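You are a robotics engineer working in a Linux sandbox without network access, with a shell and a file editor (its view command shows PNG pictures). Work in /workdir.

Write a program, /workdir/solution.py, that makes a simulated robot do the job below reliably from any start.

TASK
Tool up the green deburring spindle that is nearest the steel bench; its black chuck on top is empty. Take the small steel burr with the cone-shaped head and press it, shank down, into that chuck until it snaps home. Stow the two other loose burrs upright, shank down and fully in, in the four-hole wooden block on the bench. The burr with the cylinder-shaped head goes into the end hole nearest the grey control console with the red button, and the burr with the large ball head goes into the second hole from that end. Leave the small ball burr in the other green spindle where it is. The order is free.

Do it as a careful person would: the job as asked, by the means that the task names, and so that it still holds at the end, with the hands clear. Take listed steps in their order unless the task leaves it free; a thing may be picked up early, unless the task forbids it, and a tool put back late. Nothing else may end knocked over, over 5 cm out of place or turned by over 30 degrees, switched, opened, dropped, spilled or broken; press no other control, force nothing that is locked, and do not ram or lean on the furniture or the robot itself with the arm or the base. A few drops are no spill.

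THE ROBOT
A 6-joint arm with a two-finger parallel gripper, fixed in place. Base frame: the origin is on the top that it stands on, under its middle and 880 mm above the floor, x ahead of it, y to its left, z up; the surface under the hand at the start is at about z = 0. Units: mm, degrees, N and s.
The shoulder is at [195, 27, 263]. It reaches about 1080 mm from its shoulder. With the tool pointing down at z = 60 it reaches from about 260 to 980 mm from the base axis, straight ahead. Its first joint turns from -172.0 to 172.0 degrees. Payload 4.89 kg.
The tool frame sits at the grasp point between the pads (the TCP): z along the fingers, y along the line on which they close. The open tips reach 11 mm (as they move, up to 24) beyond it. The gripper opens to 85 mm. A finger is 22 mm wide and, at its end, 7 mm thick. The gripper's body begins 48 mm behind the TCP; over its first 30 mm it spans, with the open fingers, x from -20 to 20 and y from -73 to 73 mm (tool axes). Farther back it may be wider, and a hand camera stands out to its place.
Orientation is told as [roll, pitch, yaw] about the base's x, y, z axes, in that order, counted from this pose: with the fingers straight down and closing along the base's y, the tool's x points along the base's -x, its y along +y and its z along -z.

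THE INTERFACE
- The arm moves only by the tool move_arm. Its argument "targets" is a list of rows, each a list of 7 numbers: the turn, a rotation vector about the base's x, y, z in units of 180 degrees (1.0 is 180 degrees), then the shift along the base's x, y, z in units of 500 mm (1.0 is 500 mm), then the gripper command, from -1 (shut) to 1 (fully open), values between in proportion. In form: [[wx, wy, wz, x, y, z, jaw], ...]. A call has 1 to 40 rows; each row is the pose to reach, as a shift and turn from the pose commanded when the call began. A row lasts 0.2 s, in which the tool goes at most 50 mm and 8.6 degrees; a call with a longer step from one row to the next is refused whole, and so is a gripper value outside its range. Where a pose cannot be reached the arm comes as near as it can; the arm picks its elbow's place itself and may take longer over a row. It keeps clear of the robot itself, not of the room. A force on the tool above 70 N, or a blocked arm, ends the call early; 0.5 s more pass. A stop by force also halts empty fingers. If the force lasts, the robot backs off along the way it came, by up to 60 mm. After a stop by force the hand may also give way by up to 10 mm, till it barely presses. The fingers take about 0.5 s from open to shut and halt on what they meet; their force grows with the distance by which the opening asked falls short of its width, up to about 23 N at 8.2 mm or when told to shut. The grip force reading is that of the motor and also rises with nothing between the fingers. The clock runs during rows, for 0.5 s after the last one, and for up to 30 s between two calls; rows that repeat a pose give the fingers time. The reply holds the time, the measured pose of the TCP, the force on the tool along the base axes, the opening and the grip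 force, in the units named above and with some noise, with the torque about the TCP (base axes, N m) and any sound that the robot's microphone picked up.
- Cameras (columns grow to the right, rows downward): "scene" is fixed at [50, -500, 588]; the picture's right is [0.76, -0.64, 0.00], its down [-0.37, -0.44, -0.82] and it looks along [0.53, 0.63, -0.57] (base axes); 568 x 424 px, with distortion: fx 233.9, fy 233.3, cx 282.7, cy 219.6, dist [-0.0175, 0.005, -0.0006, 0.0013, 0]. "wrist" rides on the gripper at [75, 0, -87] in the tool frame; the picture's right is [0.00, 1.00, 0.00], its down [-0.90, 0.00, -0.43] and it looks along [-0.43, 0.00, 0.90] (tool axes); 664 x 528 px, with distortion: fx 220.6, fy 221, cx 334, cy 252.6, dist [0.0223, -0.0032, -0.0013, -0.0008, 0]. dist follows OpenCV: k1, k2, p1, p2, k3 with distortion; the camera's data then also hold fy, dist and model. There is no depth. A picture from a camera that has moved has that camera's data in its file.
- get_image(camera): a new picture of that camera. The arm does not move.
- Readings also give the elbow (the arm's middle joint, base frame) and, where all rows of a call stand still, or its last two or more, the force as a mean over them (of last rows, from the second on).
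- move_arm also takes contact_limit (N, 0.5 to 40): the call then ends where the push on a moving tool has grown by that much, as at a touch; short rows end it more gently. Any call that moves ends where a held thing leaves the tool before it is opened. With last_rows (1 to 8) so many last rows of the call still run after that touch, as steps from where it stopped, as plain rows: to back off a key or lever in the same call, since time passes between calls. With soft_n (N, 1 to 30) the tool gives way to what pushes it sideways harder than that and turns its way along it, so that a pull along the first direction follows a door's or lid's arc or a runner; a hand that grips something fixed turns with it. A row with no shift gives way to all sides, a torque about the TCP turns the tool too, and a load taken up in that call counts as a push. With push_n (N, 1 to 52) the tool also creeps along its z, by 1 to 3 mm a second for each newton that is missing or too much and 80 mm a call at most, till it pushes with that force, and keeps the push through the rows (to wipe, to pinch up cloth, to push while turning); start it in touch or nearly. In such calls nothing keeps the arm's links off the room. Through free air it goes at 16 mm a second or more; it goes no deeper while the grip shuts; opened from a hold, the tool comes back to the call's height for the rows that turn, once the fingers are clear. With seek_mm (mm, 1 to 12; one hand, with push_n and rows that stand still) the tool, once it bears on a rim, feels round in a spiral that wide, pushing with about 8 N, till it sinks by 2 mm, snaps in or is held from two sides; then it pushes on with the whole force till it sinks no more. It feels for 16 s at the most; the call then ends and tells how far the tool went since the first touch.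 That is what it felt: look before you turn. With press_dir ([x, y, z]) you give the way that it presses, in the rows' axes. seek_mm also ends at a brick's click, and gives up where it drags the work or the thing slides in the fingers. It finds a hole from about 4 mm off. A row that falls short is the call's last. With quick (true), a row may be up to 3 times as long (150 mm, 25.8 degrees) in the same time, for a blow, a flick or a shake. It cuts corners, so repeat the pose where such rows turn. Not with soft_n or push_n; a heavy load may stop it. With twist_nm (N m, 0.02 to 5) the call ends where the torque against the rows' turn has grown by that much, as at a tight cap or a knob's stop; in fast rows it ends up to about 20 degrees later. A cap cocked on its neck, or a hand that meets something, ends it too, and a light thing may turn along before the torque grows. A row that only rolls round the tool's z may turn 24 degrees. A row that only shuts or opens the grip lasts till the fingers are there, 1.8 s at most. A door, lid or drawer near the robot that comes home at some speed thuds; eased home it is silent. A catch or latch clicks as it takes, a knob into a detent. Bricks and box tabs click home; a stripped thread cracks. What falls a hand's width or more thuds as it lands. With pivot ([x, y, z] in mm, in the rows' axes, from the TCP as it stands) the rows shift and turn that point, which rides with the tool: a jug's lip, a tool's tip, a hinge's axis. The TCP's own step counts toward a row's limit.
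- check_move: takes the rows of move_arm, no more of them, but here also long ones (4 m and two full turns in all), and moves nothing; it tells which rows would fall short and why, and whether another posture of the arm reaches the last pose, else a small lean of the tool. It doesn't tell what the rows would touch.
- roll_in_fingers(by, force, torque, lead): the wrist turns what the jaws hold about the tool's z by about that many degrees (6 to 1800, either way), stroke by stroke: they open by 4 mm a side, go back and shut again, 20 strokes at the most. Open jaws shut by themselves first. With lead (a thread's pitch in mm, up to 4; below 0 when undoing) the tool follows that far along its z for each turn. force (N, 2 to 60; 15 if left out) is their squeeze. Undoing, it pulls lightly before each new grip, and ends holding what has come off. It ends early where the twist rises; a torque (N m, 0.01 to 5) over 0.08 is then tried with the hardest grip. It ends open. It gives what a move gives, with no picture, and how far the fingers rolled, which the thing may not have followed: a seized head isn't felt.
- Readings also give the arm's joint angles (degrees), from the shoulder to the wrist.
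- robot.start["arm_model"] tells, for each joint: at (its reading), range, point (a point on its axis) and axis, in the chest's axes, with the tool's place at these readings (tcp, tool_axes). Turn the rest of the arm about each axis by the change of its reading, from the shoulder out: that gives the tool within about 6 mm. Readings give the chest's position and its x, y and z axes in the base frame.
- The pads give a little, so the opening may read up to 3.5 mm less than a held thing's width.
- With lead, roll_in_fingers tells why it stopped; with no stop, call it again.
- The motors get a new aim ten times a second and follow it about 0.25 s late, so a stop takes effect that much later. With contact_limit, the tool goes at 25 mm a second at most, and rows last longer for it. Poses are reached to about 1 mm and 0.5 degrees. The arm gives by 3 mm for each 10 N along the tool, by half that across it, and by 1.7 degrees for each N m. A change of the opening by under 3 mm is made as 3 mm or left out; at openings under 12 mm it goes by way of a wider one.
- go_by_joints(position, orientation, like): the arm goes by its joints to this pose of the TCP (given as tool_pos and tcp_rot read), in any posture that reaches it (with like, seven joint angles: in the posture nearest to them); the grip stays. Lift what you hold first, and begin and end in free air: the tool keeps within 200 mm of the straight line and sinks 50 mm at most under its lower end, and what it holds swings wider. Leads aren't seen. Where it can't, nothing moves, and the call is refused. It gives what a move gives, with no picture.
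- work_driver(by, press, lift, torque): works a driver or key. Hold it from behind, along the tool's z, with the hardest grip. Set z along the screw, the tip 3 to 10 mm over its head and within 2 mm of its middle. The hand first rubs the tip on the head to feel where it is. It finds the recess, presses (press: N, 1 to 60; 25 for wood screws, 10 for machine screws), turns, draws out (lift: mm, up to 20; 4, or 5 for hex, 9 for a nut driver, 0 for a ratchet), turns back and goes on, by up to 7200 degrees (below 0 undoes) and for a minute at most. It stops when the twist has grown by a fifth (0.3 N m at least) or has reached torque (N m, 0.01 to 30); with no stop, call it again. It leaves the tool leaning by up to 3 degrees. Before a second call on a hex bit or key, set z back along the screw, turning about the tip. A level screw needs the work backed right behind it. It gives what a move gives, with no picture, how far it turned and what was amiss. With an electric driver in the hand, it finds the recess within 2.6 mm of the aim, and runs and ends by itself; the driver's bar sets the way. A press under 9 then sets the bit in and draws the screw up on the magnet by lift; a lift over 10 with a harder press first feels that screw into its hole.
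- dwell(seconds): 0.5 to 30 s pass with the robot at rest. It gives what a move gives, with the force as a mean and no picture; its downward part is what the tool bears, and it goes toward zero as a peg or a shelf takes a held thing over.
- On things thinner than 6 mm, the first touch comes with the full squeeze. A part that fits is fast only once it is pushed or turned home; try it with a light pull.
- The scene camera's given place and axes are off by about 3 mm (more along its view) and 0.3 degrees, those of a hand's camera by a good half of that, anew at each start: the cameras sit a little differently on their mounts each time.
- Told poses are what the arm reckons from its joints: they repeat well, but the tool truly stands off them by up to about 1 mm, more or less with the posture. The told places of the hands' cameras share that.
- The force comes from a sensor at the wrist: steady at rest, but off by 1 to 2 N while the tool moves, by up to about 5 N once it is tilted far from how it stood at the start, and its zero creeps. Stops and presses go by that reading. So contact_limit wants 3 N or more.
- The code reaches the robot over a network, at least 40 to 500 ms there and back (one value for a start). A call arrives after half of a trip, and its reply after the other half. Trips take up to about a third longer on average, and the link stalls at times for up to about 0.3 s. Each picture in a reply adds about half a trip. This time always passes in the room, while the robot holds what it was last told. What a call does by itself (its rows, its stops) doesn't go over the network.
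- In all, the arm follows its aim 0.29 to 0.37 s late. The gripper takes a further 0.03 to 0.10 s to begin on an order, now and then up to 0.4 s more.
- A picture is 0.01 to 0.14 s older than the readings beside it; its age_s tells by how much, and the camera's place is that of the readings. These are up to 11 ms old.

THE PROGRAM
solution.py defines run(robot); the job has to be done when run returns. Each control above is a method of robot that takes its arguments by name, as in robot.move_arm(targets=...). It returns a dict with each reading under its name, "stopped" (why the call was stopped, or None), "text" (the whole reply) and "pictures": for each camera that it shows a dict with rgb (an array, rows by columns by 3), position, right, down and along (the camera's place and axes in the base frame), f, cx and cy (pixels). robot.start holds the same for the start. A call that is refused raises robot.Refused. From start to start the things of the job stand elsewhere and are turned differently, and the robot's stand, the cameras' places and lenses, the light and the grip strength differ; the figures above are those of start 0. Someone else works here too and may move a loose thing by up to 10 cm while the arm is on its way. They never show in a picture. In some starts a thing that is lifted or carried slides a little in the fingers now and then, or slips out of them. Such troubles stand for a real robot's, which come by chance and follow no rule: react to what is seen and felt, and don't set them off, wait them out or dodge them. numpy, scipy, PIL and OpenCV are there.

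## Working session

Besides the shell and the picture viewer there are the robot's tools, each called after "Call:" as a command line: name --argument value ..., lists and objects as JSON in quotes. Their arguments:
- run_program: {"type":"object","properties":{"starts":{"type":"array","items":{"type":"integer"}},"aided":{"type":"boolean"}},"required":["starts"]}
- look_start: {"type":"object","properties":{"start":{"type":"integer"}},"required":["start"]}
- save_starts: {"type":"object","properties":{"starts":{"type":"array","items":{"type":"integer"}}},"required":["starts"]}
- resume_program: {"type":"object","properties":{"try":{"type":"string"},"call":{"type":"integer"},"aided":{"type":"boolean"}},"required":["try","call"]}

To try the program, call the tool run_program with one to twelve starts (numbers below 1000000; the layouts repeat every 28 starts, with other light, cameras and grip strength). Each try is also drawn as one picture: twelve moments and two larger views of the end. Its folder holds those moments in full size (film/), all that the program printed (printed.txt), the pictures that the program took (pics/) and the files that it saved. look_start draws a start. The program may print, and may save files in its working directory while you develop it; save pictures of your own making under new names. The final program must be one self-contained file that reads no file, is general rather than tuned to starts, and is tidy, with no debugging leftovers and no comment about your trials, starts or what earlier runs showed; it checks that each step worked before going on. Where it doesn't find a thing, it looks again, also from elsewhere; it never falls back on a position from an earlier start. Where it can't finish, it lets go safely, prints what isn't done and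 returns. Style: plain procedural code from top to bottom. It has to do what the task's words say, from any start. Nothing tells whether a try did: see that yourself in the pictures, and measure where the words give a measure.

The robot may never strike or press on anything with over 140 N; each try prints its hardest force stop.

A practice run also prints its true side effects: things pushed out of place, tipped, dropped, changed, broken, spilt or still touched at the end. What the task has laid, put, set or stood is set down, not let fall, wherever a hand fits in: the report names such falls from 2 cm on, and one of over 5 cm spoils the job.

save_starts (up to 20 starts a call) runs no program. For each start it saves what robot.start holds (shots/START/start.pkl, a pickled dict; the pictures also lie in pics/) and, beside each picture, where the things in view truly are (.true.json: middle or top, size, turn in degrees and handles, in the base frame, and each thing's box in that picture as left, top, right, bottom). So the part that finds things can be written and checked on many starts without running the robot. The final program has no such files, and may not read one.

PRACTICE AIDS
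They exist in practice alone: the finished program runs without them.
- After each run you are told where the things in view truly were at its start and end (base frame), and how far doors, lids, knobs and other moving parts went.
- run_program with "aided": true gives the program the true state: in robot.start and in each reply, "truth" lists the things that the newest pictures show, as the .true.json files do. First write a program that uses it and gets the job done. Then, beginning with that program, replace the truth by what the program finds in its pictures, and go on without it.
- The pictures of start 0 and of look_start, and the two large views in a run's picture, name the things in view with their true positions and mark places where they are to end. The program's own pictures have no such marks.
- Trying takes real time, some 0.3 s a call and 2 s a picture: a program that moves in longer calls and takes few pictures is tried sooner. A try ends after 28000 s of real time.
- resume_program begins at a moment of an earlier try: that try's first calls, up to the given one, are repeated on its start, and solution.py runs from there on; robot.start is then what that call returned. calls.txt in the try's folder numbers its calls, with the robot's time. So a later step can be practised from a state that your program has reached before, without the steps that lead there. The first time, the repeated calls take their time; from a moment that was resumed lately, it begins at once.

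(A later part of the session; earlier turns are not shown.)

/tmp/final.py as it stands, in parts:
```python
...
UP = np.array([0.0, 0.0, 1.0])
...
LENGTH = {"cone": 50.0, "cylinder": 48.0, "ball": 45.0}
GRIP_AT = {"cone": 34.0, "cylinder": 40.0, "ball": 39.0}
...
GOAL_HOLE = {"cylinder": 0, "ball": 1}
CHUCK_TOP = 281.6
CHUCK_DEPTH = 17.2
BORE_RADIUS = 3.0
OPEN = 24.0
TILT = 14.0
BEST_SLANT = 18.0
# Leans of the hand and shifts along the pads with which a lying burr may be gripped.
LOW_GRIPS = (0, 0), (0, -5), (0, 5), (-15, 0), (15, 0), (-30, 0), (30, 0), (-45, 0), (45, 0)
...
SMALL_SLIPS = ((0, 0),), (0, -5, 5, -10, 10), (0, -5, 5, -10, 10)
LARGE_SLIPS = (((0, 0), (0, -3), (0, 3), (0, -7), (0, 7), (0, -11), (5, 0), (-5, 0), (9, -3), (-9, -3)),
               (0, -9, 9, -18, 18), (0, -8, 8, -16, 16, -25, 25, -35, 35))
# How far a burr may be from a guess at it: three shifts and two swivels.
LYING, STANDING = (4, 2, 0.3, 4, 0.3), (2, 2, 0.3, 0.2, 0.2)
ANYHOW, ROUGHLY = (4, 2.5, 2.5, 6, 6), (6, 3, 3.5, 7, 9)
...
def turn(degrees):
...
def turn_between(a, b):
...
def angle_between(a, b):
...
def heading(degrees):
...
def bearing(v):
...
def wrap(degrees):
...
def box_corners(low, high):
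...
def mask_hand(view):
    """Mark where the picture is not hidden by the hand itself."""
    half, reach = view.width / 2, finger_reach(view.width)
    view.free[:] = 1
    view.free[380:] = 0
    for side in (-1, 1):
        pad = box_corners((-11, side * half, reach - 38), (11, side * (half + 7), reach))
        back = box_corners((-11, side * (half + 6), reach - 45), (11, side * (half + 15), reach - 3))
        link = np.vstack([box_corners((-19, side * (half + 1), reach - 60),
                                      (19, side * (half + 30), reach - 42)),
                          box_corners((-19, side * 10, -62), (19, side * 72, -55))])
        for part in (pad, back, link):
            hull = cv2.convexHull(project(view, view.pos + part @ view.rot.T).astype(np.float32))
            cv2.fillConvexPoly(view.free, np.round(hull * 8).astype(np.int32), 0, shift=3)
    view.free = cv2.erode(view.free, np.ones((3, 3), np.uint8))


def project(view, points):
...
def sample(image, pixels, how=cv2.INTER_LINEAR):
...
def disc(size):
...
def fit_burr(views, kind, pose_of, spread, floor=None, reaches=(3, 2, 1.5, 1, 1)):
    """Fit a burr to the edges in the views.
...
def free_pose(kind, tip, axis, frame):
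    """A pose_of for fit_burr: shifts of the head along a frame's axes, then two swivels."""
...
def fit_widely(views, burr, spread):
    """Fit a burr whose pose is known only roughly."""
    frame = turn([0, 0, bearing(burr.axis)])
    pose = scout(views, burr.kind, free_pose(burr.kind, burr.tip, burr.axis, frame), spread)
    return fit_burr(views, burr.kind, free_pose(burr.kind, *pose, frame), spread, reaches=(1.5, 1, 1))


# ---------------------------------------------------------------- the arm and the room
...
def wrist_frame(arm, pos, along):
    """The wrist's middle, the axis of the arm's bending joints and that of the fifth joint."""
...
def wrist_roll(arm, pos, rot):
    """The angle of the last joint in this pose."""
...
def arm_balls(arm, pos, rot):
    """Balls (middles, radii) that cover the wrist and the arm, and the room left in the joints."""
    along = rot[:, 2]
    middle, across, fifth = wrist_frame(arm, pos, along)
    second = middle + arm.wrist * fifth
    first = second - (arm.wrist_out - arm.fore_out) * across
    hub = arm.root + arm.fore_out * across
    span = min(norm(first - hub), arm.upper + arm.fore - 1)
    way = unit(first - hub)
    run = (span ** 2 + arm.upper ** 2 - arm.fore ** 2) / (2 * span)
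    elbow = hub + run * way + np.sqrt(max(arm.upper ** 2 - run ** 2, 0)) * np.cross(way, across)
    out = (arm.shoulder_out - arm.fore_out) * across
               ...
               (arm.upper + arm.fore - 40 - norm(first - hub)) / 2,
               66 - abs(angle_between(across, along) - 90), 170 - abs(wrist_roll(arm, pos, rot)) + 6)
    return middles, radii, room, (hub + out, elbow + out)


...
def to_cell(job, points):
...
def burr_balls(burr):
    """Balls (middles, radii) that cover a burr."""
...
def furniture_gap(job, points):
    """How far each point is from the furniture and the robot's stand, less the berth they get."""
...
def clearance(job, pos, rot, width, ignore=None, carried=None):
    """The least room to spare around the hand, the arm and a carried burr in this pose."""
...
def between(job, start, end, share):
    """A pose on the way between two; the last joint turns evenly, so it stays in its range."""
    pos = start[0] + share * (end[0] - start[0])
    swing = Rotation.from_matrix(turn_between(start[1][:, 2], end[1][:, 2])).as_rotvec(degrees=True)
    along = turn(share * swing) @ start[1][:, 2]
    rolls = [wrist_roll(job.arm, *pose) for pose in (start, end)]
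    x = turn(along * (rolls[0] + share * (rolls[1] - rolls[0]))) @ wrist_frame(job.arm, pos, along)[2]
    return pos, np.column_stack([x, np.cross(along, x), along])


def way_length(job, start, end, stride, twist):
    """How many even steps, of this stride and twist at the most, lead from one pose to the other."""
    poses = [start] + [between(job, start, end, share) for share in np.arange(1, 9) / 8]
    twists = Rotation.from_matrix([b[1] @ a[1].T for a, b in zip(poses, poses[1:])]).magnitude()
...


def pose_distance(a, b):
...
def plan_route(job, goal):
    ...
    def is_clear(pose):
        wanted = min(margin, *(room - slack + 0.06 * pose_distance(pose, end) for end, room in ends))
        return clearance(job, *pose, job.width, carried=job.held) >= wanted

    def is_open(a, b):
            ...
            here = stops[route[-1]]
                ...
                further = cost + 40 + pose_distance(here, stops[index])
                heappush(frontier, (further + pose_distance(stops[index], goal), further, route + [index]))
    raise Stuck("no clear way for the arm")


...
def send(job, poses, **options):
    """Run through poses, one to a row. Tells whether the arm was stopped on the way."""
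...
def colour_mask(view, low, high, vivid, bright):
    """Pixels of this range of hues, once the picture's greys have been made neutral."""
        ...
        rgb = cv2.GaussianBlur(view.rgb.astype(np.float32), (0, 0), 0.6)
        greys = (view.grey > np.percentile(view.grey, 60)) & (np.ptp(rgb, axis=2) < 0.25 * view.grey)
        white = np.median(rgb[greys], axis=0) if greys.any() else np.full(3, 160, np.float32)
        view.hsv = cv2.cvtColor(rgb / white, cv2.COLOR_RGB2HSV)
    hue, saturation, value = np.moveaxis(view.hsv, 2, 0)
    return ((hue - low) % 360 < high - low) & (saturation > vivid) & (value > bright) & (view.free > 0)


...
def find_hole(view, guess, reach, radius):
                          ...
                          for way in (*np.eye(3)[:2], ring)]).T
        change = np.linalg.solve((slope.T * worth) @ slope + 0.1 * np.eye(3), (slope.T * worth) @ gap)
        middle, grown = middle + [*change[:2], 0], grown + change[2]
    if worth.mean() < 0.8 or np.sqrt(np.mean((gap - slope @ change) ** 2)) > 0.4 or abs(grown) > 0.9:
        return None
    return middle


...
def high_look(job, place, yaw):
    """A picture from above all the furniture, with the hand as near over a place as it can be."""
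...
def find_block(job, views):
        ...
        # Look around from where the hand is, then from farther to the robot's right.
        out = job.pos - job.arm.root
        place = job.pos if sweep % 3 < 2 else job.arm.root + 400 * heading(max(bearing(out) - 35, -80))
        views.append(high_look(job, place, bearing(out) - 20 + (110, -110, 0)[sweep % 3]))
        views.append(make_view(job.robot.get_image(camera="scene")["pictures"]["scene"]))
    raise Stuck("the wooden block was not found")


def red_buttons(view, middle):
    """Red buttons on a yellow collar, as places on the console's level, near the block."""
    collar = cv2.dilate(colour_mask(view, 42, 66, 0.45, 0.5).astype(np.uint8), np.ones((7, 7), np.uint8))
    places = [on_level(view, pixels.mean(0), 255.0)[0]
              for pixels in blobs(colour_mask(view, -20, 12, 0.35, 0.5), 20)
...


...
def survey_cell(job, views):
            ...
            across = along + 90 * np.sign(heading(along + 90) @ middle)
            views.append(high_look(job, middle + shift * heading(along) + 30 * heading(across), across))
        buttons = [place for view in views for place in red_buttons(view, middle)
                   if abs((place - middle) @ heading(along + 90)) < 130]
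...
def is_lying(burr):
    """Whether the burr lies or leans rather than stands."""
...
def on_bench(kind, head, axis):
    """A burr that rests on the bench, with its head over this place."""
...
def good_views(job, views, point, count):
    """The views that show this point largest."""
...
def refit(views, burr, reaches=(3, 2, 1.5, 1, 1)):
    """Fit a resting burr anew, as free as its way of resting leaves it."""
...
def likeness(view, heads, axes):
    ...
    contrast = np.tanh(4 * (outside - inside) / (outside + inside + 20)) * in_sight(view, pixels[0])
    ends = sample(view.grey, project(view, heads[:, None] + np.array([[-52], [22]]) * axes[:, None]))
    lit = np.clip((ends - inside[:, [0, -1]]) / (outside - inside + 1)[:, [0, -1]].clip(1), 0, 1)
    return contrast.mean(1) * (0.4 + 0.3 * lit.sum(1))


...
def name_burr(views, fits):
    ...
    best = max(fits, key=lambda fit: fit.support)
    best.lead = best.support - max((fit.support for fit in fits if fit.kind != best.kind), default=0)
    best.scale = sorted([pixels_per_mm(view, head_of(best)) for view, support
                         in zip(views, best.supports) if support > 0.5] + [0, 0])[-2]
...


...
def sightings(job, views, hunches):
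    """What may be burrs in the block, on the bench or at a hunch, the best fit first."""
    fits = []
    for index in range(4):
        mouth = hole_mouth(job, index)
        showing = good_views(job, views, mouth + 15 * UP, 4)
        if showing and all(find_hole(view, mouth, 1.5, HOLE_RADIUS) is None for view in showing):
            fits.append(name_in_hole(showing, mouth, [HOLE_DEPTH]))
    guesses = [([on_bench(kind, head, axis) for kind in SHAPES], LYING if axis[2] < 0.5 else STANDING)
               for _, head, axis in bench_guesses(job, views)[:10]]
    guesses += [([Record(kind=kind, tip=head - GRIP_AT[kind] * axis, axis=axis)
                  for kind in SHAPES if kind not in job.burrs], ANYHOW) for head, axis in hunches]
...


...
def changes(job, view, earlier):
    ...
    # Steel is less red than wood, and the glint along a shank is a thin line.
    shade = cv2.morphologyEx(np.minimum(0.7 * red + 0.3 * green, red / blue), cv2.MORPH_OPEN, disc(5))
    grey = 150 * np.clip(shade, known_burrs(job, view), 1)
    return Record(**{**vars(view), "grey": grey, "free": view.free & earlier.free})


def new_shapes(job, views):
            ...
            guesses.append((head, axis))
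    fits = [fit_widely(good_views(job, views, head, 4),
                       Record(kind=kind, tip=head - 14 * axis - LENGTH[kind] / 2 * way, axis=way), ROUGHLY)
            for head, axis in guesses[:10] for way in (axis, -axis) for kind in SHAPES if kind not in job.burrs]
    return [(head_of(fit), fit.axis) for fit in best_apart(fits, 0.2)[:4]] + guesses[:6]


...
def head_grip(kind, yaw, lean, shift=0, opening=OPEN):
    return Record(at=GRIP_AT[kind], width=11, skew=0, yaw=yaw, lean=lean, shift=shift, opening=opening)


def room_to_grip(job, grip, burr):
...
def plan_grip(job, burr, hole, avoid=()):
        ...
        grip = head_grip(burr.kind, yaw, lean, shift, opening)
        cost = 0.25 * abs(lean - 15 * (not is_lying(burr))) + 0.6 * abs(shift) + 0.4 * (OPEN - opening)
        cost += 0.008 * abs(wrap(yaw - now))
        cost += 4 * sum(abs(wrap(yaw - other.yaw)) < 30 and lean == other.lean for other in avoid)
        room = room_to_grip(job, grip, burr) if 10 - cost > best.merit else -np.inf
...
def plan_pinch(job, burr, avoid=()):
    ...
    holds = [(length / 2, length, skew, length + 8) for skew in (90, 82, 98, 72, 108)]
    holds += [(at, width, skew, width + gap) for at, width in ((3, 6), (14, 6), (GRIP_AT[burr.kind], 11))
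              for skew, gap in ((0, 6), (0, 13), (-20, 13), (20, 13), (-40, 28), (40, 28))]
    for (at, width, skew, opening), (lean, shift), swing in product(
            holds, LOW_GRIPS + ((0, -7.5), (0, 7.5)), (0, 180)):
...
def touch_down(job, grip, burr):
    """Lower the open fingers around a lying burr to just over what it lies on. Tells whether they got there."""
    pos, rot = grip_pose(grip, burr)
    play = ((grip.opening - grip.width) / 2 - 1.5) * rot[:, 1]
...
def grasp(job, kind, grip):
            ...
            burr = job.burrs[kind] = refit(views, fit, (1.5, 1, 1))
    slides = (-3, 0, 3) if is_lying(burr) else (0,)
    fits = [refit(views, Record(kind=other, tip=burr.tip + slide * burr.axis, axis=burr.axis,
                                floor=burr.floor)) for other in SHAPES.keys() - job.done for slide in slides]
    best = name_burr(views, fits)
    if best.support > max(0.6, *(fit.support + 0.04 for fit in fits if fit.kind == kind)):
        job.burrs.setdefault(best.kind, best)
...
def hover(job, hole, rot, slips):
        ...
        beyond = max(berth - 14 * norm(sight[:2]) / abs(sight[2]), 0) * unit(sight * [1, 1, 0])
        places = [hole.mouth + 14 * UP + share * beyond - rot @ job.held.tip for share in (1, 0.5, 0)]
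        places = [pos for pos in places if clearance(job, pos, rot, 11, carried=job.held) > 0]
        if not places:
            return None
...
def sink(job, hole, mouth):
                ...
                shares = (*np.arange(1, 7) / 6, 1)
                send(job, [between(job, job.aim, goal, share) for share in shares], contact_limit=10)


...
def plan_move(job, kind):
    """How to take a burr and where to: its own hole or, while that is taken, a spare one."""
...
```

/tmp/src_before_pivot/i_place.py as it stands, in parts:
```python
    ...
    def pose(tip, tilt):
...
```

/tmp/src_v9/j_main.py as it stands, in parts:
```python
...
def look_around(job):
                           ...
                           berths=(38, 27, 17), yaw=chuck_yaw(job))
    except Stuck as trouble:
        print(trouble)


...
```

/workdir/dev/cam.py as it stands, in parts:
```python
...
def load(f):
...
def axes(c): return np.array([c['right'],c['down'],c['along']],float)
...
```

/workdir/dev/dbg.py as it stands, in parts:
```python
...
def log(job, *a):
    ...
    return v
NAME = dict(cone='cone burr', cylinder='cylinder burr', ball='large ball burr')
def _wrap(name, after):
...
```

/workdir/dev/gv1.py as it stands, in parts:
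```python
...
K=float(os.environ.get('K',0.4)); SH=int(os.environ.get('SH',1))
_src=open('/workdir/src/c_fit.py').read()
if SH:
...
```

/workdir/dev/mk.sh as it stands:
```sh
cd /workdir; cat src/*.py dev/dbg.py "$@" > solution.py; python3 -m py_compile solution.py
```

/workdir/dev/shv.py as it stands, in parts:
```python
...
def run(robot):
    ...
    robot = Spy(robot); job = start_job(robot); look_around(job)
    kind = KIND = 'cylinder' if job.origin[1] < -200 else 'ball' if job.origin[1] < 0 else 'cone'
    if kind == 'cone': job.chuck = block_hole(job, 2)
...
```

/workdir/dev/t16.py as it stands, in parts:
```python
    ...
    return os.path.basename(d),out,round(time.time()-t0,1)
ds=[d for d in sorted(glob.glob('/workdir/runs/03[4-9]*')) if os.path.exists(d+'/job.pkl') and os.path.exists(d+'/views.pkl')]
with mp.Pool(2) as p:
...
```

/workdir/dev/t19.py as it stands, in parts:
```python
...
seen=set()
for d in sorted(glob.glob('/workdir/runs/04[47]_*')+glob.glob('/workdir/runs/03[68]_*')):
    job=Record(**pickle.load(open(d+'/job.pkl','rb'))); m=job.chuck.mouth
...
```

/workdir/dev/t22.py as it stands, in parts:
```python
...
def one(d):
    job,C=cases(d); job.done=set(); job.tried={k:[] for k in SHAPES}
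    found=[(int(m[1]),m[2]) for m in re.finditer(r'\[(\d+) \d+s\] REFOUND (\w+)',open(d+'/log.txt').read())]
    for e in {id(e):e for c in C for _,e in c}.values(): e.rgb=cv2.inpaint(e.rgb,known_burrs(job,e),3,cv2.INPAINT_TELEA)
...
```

```bash
cd /workdir && python3 - <<'E'
def sub(p,*pairs):
    p='/workdir/src/'+p; s=open(p).read()
    for a,b in pairs:
        assert s.count(a)==1,(p,a,s.count(a))
        s=s.replace(a,b)
    open(p,'w').write(s)
sub('a_head.py',
('''LARGE_SLIPS = (((0, 0), (0, -3), (0, 3), (0, -7), (0, 7), (0, -11), (5, 0), (-5, 0), (9, -3), (-9, -3)),
''','''LARGE_SLIPS = (((0, 0), (0, -3), (0, 3), (0, -7), (0, 7), (0, -11),
                (5, 0), (-5, 0), (9, -3), (-9, -3)),
'''),
('''CHUCK_TOP = 281.6
''','''# The spindle's chuck.
CHUCK_TOP = 281.6
'''),
('''OPEN = 24.0
TILT = 14.0
BEST_SLANT = 18.0
''','''
# The fingers' opening around a head, the tilt at which a shank is dipped into a narrow bore,
# and the angle between the fingers and a held burr that leaves room at every hole.
OPEN = 24.0
TILT = 14.0
BEST_SLANT = 18.0
'''))
sub('b_pic.py',
('''        back = box_corners((-11, side * (half + 6), reach - 45), (11, side * (half + 15), reach - 3))
''','''        back = box_corners((-11, side * (half + 6), reach - 45),
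                           (11, side * (half + 15), reach - 3))
'''))
sub('c_fit.py',
('''    return fit_burr(views, burr.kind, free_pose(burr.kind, *pose, frame), spread, reaches=(1.5, 1, 1))
''','''    return fit_burr(views, burr.kind, free_pose(burr.kind, *pose, frame), spread,
                    reaches=(1.5, 1, 1))
'''))
sub('d_room.py',
('''               66 - abs(angle_between(across, along) - 90), 170 - abs(wrist_roll(arm, pos, rot)) + 6)
''','''               66 - abs(angle_between(across, along) - 90), 176 - abs(wrist_roll(arm, pos, rot)))
'''),
('''    swing = Rotation.from_matrix(turn_between(start[1][:, 2], end[1][:, 2])).as_rotvec(degrees=True)
    along = turn(share * swing) @ start[1][:, 2]
    rolls = [wrist_roll(job.arm, *pose) for pose in (start, end)]
    x = turn(along * (rolls[0] + share * (rolls[1] - rolls[0]))) @ wrist_frame(job.arm, pos, along)[2]
''','''    swing = Rotation.from_matrix(turn_between(start[1][:, 2], end[1][:, 2])).as_rotvec(degrees=True)
    along = turn(share * swing) @ start[1][:, 2]
    first, last = (wrist_roll(job.arm, *pose) for pose in (start, end))
    x = turn(along * (first + share * (last - first))) @ wrist_frame(job.arm, pos, along)[2]
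'''),
('''    """How many even steps, of this stride and twist at the most, lead from one pose to the other."""
''','''    """How many even steps, of this stride and twist at the most, lead from pose to pose."""
'''),
('''        wanted = min(margin, *(room - slack + 0.06 * pose_distance(pose, end) for end, room in ends))
        return clearance(job, *pose, job.width, carried=job.held) >= wanted
''','''        wanted = min(room - slack + 0.06 * pose_distance(pose, end) for end, room in ends)
        return clearance(job, *pose, job.width, carried=job.held) >= min(wanted, margin)
'''),
('''                heappush(frontier, (further + pose_distance(stops[index], goal), further, route + [index]))
''','''                whole = further + pose_distance(stops[index], goal)
                heappush(frontier, (whole, further, route + [index]))
'''))
sub('f_find.py',
('''        greys = (view.grey > np.percentile(view.grey, 60)) & (np.ptp(rgb, axis=2) < 0.25 * view.grey)
''','''        greys = np.ptp(rgb, axis=2) < 0.25 * view.grey
        greys &= view.grey > np.percentile(view.grey, 60)
'''),
('''    return ((hue - low) % 360 < high - low) & (saturation > vivid) & (value > bright) & (view.free > 0)
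''','''    coloured = (saturation > vivid) & (value > bright) & (view.free > 0)
    return coloured & ((hue - low) % 360 < high - low)
'''),
('''        change = np.linalg.solve((slope.T * worth) @ slope + 0.1 * np.eye(3), (slope.T * worth) @ gap)
''','''        weighted = slope.T * worth
        change = np.linalg.solve(weighted @ slope + 0.1 * np.eye(3), weighted @ gap)
'''),
('''    if worth.mean() < 0.8 or np.sqrt(np.mean((gap - slope @ change) ** 2)) > 0.4 or abs(grown) > 0.9:
        return None
    return middle
''','''    misfit = np.sqrt(np.mean((gap - slope @ change) ** 2))
    return None if worth.mean() < 0.8 or misfit > 0.4 or abs(grown) > 0.9 else middle
'''),
('''        out = job.pos - job.arm.root
        place = job.pos if sweep % 3 < 2 else job.arm.root + 400 * heading(max(bearing(out) - 35, -80))
        views.append(high_look(job, place, bearing(out) - 20 + (110, -110, 0)[sweep % 3]))
''','''        out = bearing(job.pos - job.arm.root)
        place = job.pos if sweep % 3 < 2 else job.arm.root + 400 * heading(max(out - 35, -80))
        views.append(high_look(job, place, out - 20 + (110, -110, 0)[sweep % 3]))
'''),
('''    collar = cv2.dilate(colour_mask(view, 42, 66, 0.45, 0.5).astype(np.uint8), np.ones((7, 7), np.uint8))
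''','''    yellow = colour_mask(view, 42, 66, 0.45, 0.5).astype(np.uint8)
    collar = cv2.dilate(yellow, np.ones((7, 7), np.uint8))
'''),
('''            views.append(high_look(job, middle + shift * heading(along) + 30 * heading(across), across))
''','''            place = middle + shift * heading(along) + 30 * heading(across)
            views.append(high_look(job, place, across))
'''))
sub('g_burr.py',
('''    ends = sample(view.grey, project(view, heads[:, None] + np.array([[-52], [22]]) * axes[:, None]))
''','''    beyond = heads[:, None] + np.array([[-52], [22]]) * axes[:, None]
    ends = sample(view.grey, project(view, beyond))
'''),
('''    best.lead = best.support - max((fit.support for fit in fits if fit.kind != best.kind), default=0)
''','''    rivals = [fit.support for fit in fits if fit.kind != best.kind]
    best.lead = best.support - max(rivals, default=0)
'''),
('''    guesses = [([on_bench(kind, head, axis) for kind in SHAPES], LYING if axis[2] < 0.5 else STANDING)
''','''    guesses = [([on_bench(kind, head, axis) for kind in SHAPES],
                LYING if axis[2] < 0.5 else STANDING)
'''),
('''    shade = cv2.morphologyEx(np.minimum(0.7 * red + 0.3 * green, red / blue), cv2.MORPH_OPEN, disc(5))
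''','''    shade = np.minimum(0.7 * red + 0.3 * green, red / blue)
    shade = cv2.morphologyEx(shade, cv2.MORPH_OPEN, disc(5))
'''),
('''    fits = [fit_widely(good_views(job, views, head, 4),
                       Record(kind=kind, tip=head - 14 * axis - LENGTH[kind] / 2 * way, axis=way), ROUGHLY)
            for head, axis in guesses[:10] for way in (axis, -axis) for kind in SHAPES if kind not in job.burrs]
''','''    fits = []
    for (head, axis), sense, kind in product(guesses[:10], (1, -1), SHAPES):
        if kind not in job.burrs:
            tip = head - (14 + sense * LENGTH[kind] / 2) * axis
            burr = Record(kind=kind, tip=tip, axis=sense * axis)
            fits.append(fit_widely(good_views(job, views, head, 4), burr, ROUGHLY))
'''))
sub('h_pick.py',
('''    return Record(at=GRIP_AT[kind], width=11, skew=0, yaw=yaw, lean=lean, shift=shift, opening=opening)
''','''    return Record(at=GRIP_AT[kind], width=11, skew=0, yaw=yaw, lean=lean, shift=shift,
                  opening=opening)
'''),
('''        cost = 0.25 * abs(lean - 15 * (not is_lying(burr))) + 0.6 * abs(shift) + 0.4 * (OPEN - opening)
        cost += 0.008 * abs(wrap(yaw - now))
''','''        cost = 0.25 * abs(lean - 15 * (not is_lying(burr))) + 0.6 * abs(shift)
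        cost += 0.4 * (OPEN - opening) + 0.008 * abs(wrap(yaw - now))
'''),
('''    holds += [(at, width, skew, width + gap) for at, width in ((3, 6), (14, 6), (GRIP_AT[burr.kind], 11))
''','''    holds += [(at, width, skew, width + gap)
              for at, width in ((3, 6), (14, 6), (GRIP_AT[burr.kind], 11))
'''),
('''    """Lower the open fingers around a lying burr to just over what it lies on. Tells whether they got there."""
''','''    """Lower the open fingers around a lying burr, almost to the bench. Tells whether they did."""
'''),
('''    fits = [refit(views, Record(kind=other, tip=burr.tip + slide * burr.axis, axis=burr.axis,
                                floor=burr.floor)) for other in SHAPES.keys() - job.done for slide in slides]
''','''    fits = [refit(views, Record(kind=other, tip=burr.tip + slide * burr.axis, axis=burr.axis,
                                floor=burr.floor))
            for other, slide in product(SHAPES, slides) if other not in job.done]
'''),
('''    slides = (-3, 0, 3) if is_lying(burr) else (0,)
''','''    # From this near, make sure of its kind.
    slides = (-3, 0, 3) if is_lying(burr) else (0,)
'''))
sub('i_place.py',
('''        places = [hole.mouth + 14 * UP + share * beyond - rot @ job.held.tip for share in (1, 0.5, 0)]
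        places = [pos for pos in places if clearance(job, pos, rot, 11, carried=job.held) > 0]
''','''        over = hole.mouth + 14 * UP - rot @ job.held.tip
        places = [pos for pos in (over + beyond, over + beyond / 2, over)
                  if clearance(job, pos, rot, 11, carried=job.held) > 0]
'''),
('''                send(job, [between(job, job.aim, goal, share) for share in shares], contact_limit=10)
''','''                poses = [between(job, job.aim, goal, share) for share in shares]
                send(job, poses, contact_limit=10)
'''))
E
awk 'length>100{print FILENAME":"FNR":"length}' src/*.py; cat src/*.py > /tmp/final.py; python3 -m py_compile /tmp/final.py; wc -l /tmp/final.py; grep -n -i -E "trial|start [0-9]|debug|todo:|open\(|pickle|truth" /tmp/final.py; tail -c 100 /tmp/final.py | od -c | tail -3
```

```text
1984 /tmp/final.py
311:    """Search by ever narrower chance trials for the pose whose outline lies best on edges."""
314:        trials, merit = chance.multivariate_normal(0 * numbers, scatter, 700), np.zeros(700)
318:                moves = np.tensordot(trials, pixel_slopes(view, points, pose_of, numbers), 1)
321:        best = trials[np.argsort(-merit)[:20]]
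596:    def is_open(a, b):
607:            if route[-1] not in unseen or len(route) > 1 and not is_open(stops[route[-2]], here):
1909:    for kind in todo:
1955:        if not todo:
0000120   b   u   r   r       i   s       n   o   t       h   o   m   e
0000140   .   "   )  \n
0000144
```

```bash
cd /workdir && python3 - <<'E'
def sub(p,*pairs):
    p='/workdir/src/'+p; s=open(p).read()
    for a,b in pairs:
        assert a in s,(p,a)
        s=s.replace(a,b)
    open(p,'w').write(s)
sub('c_fit.py',('Search by ever narrower chance trials for','Search by ever narrower random steps for'),('trials, merit =','steps, merit ='),('tensordot(trials,','tensordot(steps,'),('best = trials[','best = steps['))
sub('j_main.py',('''        except Stuck as trouble:
            print(trouble)
            for kind in job.at_work:''','''        except (Stuck, job.robot.Refused) as trouble:
            print(trouble)
            for kind in job.at_work:'''))
import pickle,glob,numpy as np
for d in sorted(glob.glob('runs/04[47]_*')+glob.glob('runs/057_*')):
    V=pickle.load(open(d+'/views.pkl','rb'))
    first=[int(l.split()[0][1:]) for l in open(d+'/log.txt') if ' grasp ' in l]
    out=[]
    for name,k in (('large ball burr','ball'),('cylinder burr','cylinder'),('cone burr','cone')):
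        g=[int(l.split()[0][1:]) for l in open(d+'/log.txt') if f' grasp {k}' in l][0]
        P=np.array([v['truth'][name]['centre'] for v in V if name in v['truth'] and v['n']<g])
        out.append(round(float(np.ptp(P,axis=0).max()),1))
    if max(out)>1: print(d,out)
print('checked')
E
```

```text
checked
```

```bash
cd /workdir && cat > dev/moved.py <<'E'
_la = look_around
def look_around(job):
    _la(job)
    rng = np.random.default_rng(int(abs(job.origin[0] * 1000)))
    for kind in ('ball', 'cylinder'):
        b = job.burrs[kind]; tip = b.tip
        for _ in range(200):
            b.tip = tip + rng.uniform(20, 100) * heading(rng.uniform(0, 360))
            if furniture_gap(job, burr_balls(b)[0]).min() > 20 and to_cell(job, b.tip)[0] < 70 and plan_move(job, kind): break
        log(job, 'REFOUND fake', kind, to_cell(job, tip).round(), to_cell(job, b.tip).round())
    job.patience['cone'] = 0
E
sh dev/mk.sh dev/moved.py
```

```text
(no output)
```

Call:
run_program --starts '[69,70,71]' --aided true

```text
start 69: the program ran to its end; ended at 653 s after 247 calls; force stops 0; side effects: none; picture: runs/058_start69/film.png
truly, at the start (base frame, mm): near spindle chuck middle [428.0, -45.0, 273.0], turned to 0.0 degrees (shut 0.0, open 360.0); cylinder burr middle [189.0, -300.0, 4.0], turned -90.0 degrees; fourth burr hole top [270.0, -369.0, 8.0], turned -90.0 degrees; large ball burr middle [172.0, -371.0, 23.0], turned -172.0 degrees; third burr hole top [270.0, -333.0, 8.0], turned -90.0 degrees; small ball burr middle [780.0, -35.0, 284.0], turned -90.0 degrees; far spindle chuck middle [780.0, -35.0, 267.0], turned to 0.0 degrees (shut 0.0, open 360.0); near spindle nose middle [428.0, -45.0, 204.0], turned to 0.0 degrees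 (shut -4.0, open 4.0)
truly, at the end (base frame, mm): near spindle chuck middle [428.0, -45.0, 273.0], turned to 0.0 degrees (shut 0.0, open 360.0); cylinder burr middle [270.0, -368.0, 32.0], turned -144.0 degrees; fourth burr hole top [270.0, -369.0, 8.0], turned -90.0 degrees; large ball burr middle [271.0, -333.0, 31.0], turned 172.0 degrees; third burr hole top [270.0, -333.0, 8.0], turned -90.0 degrees; cone burr middle [270.0, -261.0, 33.0], turned -90.0 degrees; near spindle switch middle [219.0, -465.0, 110.0], turned to 0.0 degrees (shut 0.0, open 80.0); near spindle nose middle [428.0, -45.0, 204.0], turned to 0.0 degrees (shut -4.0, open 4.0); far spindle switch middle [219.0, -540.0, 110.0], turned to 0.0 degrees (shut 0.0, open 80.0); near brush switch middle [219.0, -615.0, 110.0], turned to 0.0 degrees (shut 0.0, open 80.0)
truly, parts that move: near spindle chuck turns from 0 (shut) to 360 (open) degrees: 0 at the start, 0 to 0 on the way, 0 at the end; far spindle chuck turns from 0 (shut) to 360 (open) degrees: 0 at the start, 0 to 0 on the way, 0 at the end; near spindle nose turns from -4 (shut) to 4 (open) degrees: 0 at the start, 0 to 0 on the way, 0 at the end; console emergency stop button slides from 0 (shut) to 6 (open) mm: 0 at the start, 0 to 0 on the way, 0 at the end; near spindle switch turns from 0 (shut) to 80 (open) degrees: 0 at the start, 0 to 0 on the way, 0 at the end; far spindle switch turns from 0 (shut) to 80 (open) degrees: 0 at the start, 0 to 0 on the way, 0 at the end; near brush switch turns from 0 (shut) to 80 (open) degrees: 0 at the start, 0 to 0 on the way, 0 at the end; far brush switch turns from 0 (shut) to 80 (open) degrees: 0 at the start, 0 to 0 on the way, 0 at the end
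the ball burr was not where it had been seen
the cylinder burr slipped out of the fingers
the cylinder burr slipped out of the fingers
Not done: the cone burr is not home.

start 70: the program ran to its end; ended at 344 s after 135 calls; force stops 0; side effects: none; picture: runs/058_start70/film.png
truly, at the start (base frame, mm): near spindle chuck middle [428.0, -95.0, 273.0], turned to 0.0 degrees (shut 0.0, open 360.0); cylinder burr middle [189.0, -350.0, 4.0], turned -90.0 degrees; fourth burr hole top [270.0, -419.0, 8.0], turned -90.0 degrees; large ball burr middle [142.0, -283.0, 23.0], turned 164.0 degrees; third burr hole top [270.0, -383.0, 8.0], turned -90.0 degrees; console emergency stop button middle [300.0, -800.0, 250.0], slid to 0.0 (shut 0.0, open 6.0); near spindle switch middle [219.0, -515.0, 110.0], turned to 0.0 degrees (shut 0.0, open 80.0); far spindle switch middle [219.0, -590.0, 110.0], turned to 0.0 degrees (shut 0.0, open 80.0); near brush switch middle [219.0, -665.0, 110.0], turned to 0.0 degrees (shut 0.0, open 80.0); far brush switch middle [219.0, -740.0, 110.0], turned to 0.0 degrees (shut 0.0, open 80.0)
truly, at the end (base frame, mm): cylinder burr middle [270.0, -419.0, 32.0], turned -124.0 degrees; fourth burr hole top [270.0, -419.0, 8.0], turned -90.0 degrees; large ball burr middle [269.0, -383.0, 31.0], turned 60.0 degrees; third burr hole top [270.0, -383.0, 8.0], turned -90.0 degrees; cone burr middle [270.0, -311.0, 33.0], turned -90.0 degrees; near spindle switch middle [219.0, -515.0, 110.0], turned to 0.0 degrees (shut 0.0, open 80.0); far spindle switch middle [219.0, -590.0, 110.0], turned to 0.0 degrees (shut 0.0, open 80.0); near brush switch middle [219.0, -665.0, 110.0], turned to 0.0 degrees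 (shut 0.0, open 80.0); far brush switch middle [219.0, -740.0, 110.0], turned to 0.0 degrees (shut 0.0, open 80.0)
truly, parts that move: near spindle chuck turns from 0 (shut) to 360 (open) degrees: 0 at the start, 0 to 0 on the way, 0 at the end; console emergency stop button slides from 0 (shut) to 6 (open) mm: 0 at the start, 0 to 0 on the way, 0 at the end; near spindle switch turns from 0 (shut) to 80 (open) degrees: 0 at the start, 0 to 0 on the way, 0 at the end; far spindle switch turns from 0 (shut) to 80 (open) degrees: 0 at the start, 0 to 0 on the way, 0 at the end; near brush switch turns from 0 (shut) to 80 (open) degrees: 0 at the start, 0 to 0 on the way, 0 at the end; far brush switch turns from 0 (shut) to 80 (open) degrees: 0 at the start, 0 to 0 on the way, 0 at the end; near spindle nose turns from -4 (shut) to 4 (open) degrees: 0 at the start, 0 to 0 on the way, 0 at the end; far spindle chuck turns from 0 (shut) to 360 (open) degrees: 0 at the start, 0 to 0 on the way, 0 at the end
the ball burr was not where it had been seen
Not done: the cone burr is not home.

start 71: the program ran to its end; ended at 281 s after 129 calls; force stops 0; side effects: none; picture: runs/058_start71/film.png
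truly, at the start (base frame, mm): near spindle chuck middle [378.0, -44.0, 273.0], turned to 0.0 degrees (shut 0.0, open 360.0); cylinder burr middle [139.0, -300.0, 4.0], turned -90.0 degrees; fourth burr hole top [220.0, -369.0, 8.0], turned -90.0 degrees; large ball burr middle [270.0, -339.0, 23.0], turned -17.0 degrees; third burr hole top [220.0, -333.0, 8.0], turned -90.0 degrees; near spindle nose middle [378.0, -44.0, 204.0], turned to 0.0 degrees (shut -4.0, open 4.0)
truly, at the end (base frame, mm): near spindle chuck middle [378.0, -44.0, 273.0], turned to 0.0 degrees (shut 0.0, open 360.0); cylinder burr middle [220.0, -369.0, 32.0], turned -152.0 degrees; fourth burr hole top [220.0, -369.0, 8.0], turned -90.0 degrees; large ball burr middle [219.0, -334.0, 31.0], turned -9.0 degrees; third burr hole top [220.0, -333.0, 8.0], turned -90.0 degrees; cone burr middle [220.0, -261.0, 33.0], turned -90.0 degrees; near spindle nose middle [378.0, -44.0, 204.0], turned to 0.0 degrees (shut -4.0, open 4.0); far spindle air hose middle [523.0, -104.0, -93.0]; float air hose middle [525.0, -101.0, -102.0]; green parts tray middle [-10.0, -625.0, 20.0], turned -91.0 degrees
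truly, parts that move: near spindle chuck turns from 0 (shut) to 360 (open) degrees: 0 at the start, 0 to 0 on the way, 0 at the end; near spindle nose turns from -4 (shut) to 4 (open) degrees: 0 at the start, 0 to 0 on the way, 0 at the end; near spindle switch turns from 0 (shut) to 80 (open) degrees: 0 at the start, 0 to 0 on the way, 0 at the end; far spindle switch turns from 0 (shut) to 80 (open) degrees: 0 at the start, 0 to 0 on the way, 0 at the end; near brush switch turns from 0 (shut) to 80 (open) degrees: 0 at the start, 0 to 0 on the way, 0 at the end; console emergency stop button slides from 0 (shut) to 6 (open) mm: 0 at the start, 0 to 0 on the way, 0 at the end; far brush switch turns from 0 (shut) to 80 (open) degrees: 0 at the start, 0 to 0 on the way, 0 at the end; reset button slides from 0 (shut) to 4 (open) mm: -0 at the start, -0 to -0 on the way, -0 at the end
the ball burr was not where it had been seen
Not done: the cone burr is not home.
```

```bash
cd /workdir && sh dev/sum2.sh
```

```text
== 058_start69 2low 1tilt 3str
22 REFOUND fake ball [-98. -56. 0] [-143. -89. 0];22 REFOUND fake cylinder [-56. 15. 3] [-46. 63. 3];25 grasp ball False 45.3;37 REFOUND ball 0.75, [-97 -56 40], 47 true [-98 -56 23], 0;129 straighten  cylinder SLIP;129 insert  cylinder SLIP;141 REFOUND cylinder 0.81, [-33 8 5], 39 true [-46 -2 4], 87;141 pinch [-33. 8. 5] 39 3, 0, 0, 0, 12, 5.0;159 laid [-86. -14. 5];171 REFOUND cylinder 0.87, [-87 -15 6], 39 true [-99 -25 4], 87;186 straighten  cylinder SLIP;186 insert  cylinder SLIP;198 REFOUND cylinder 0.87, [-85 -4 5], 155 true [-71 -11 4], 87;245 DONE {'cylinder', 'ball'};
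== 058_start70 2low 0tilt 1str
22 REFOUND fake ball [-128. 82. 0] [-192. 55. 0];22 REFOUND fake cylinder [-56. 15. 3] [-54. -7. 3];25 grasp ball False 45.2;38 REFOUND ball 0.81, [-128 82 39], 159 true [-128 82 23], 0;133 DONE {'ball', 'cylinder'};
== 058_start71 2low 0tilt 1str
26 REFOUND fake ball [50. -24. -0] [-45. 2. -0];26 REFOUND fake cylinder [-57. 15. 3] [-104. -70. 3];29 grasp ball False 45.2;42 REFOUND ball 0.88, [50 -24 39], 7 true [51 -24 23], 0;129 DONE {'cylinder', 'ball'};
```

```bash
cd /workdir && cat src/*.py > solution.py && python3 -m py_compile solution.py && md5sum solution.py && awk 'length>100' solution.py | wc -l && grep -c -E "log\(|TRUE|truth|pickle" solution.py; cp solution.py /tmp/solution_final1.py
```

```text
44978979d9a34a56964fe675792e993e  solution.py
0
0
```

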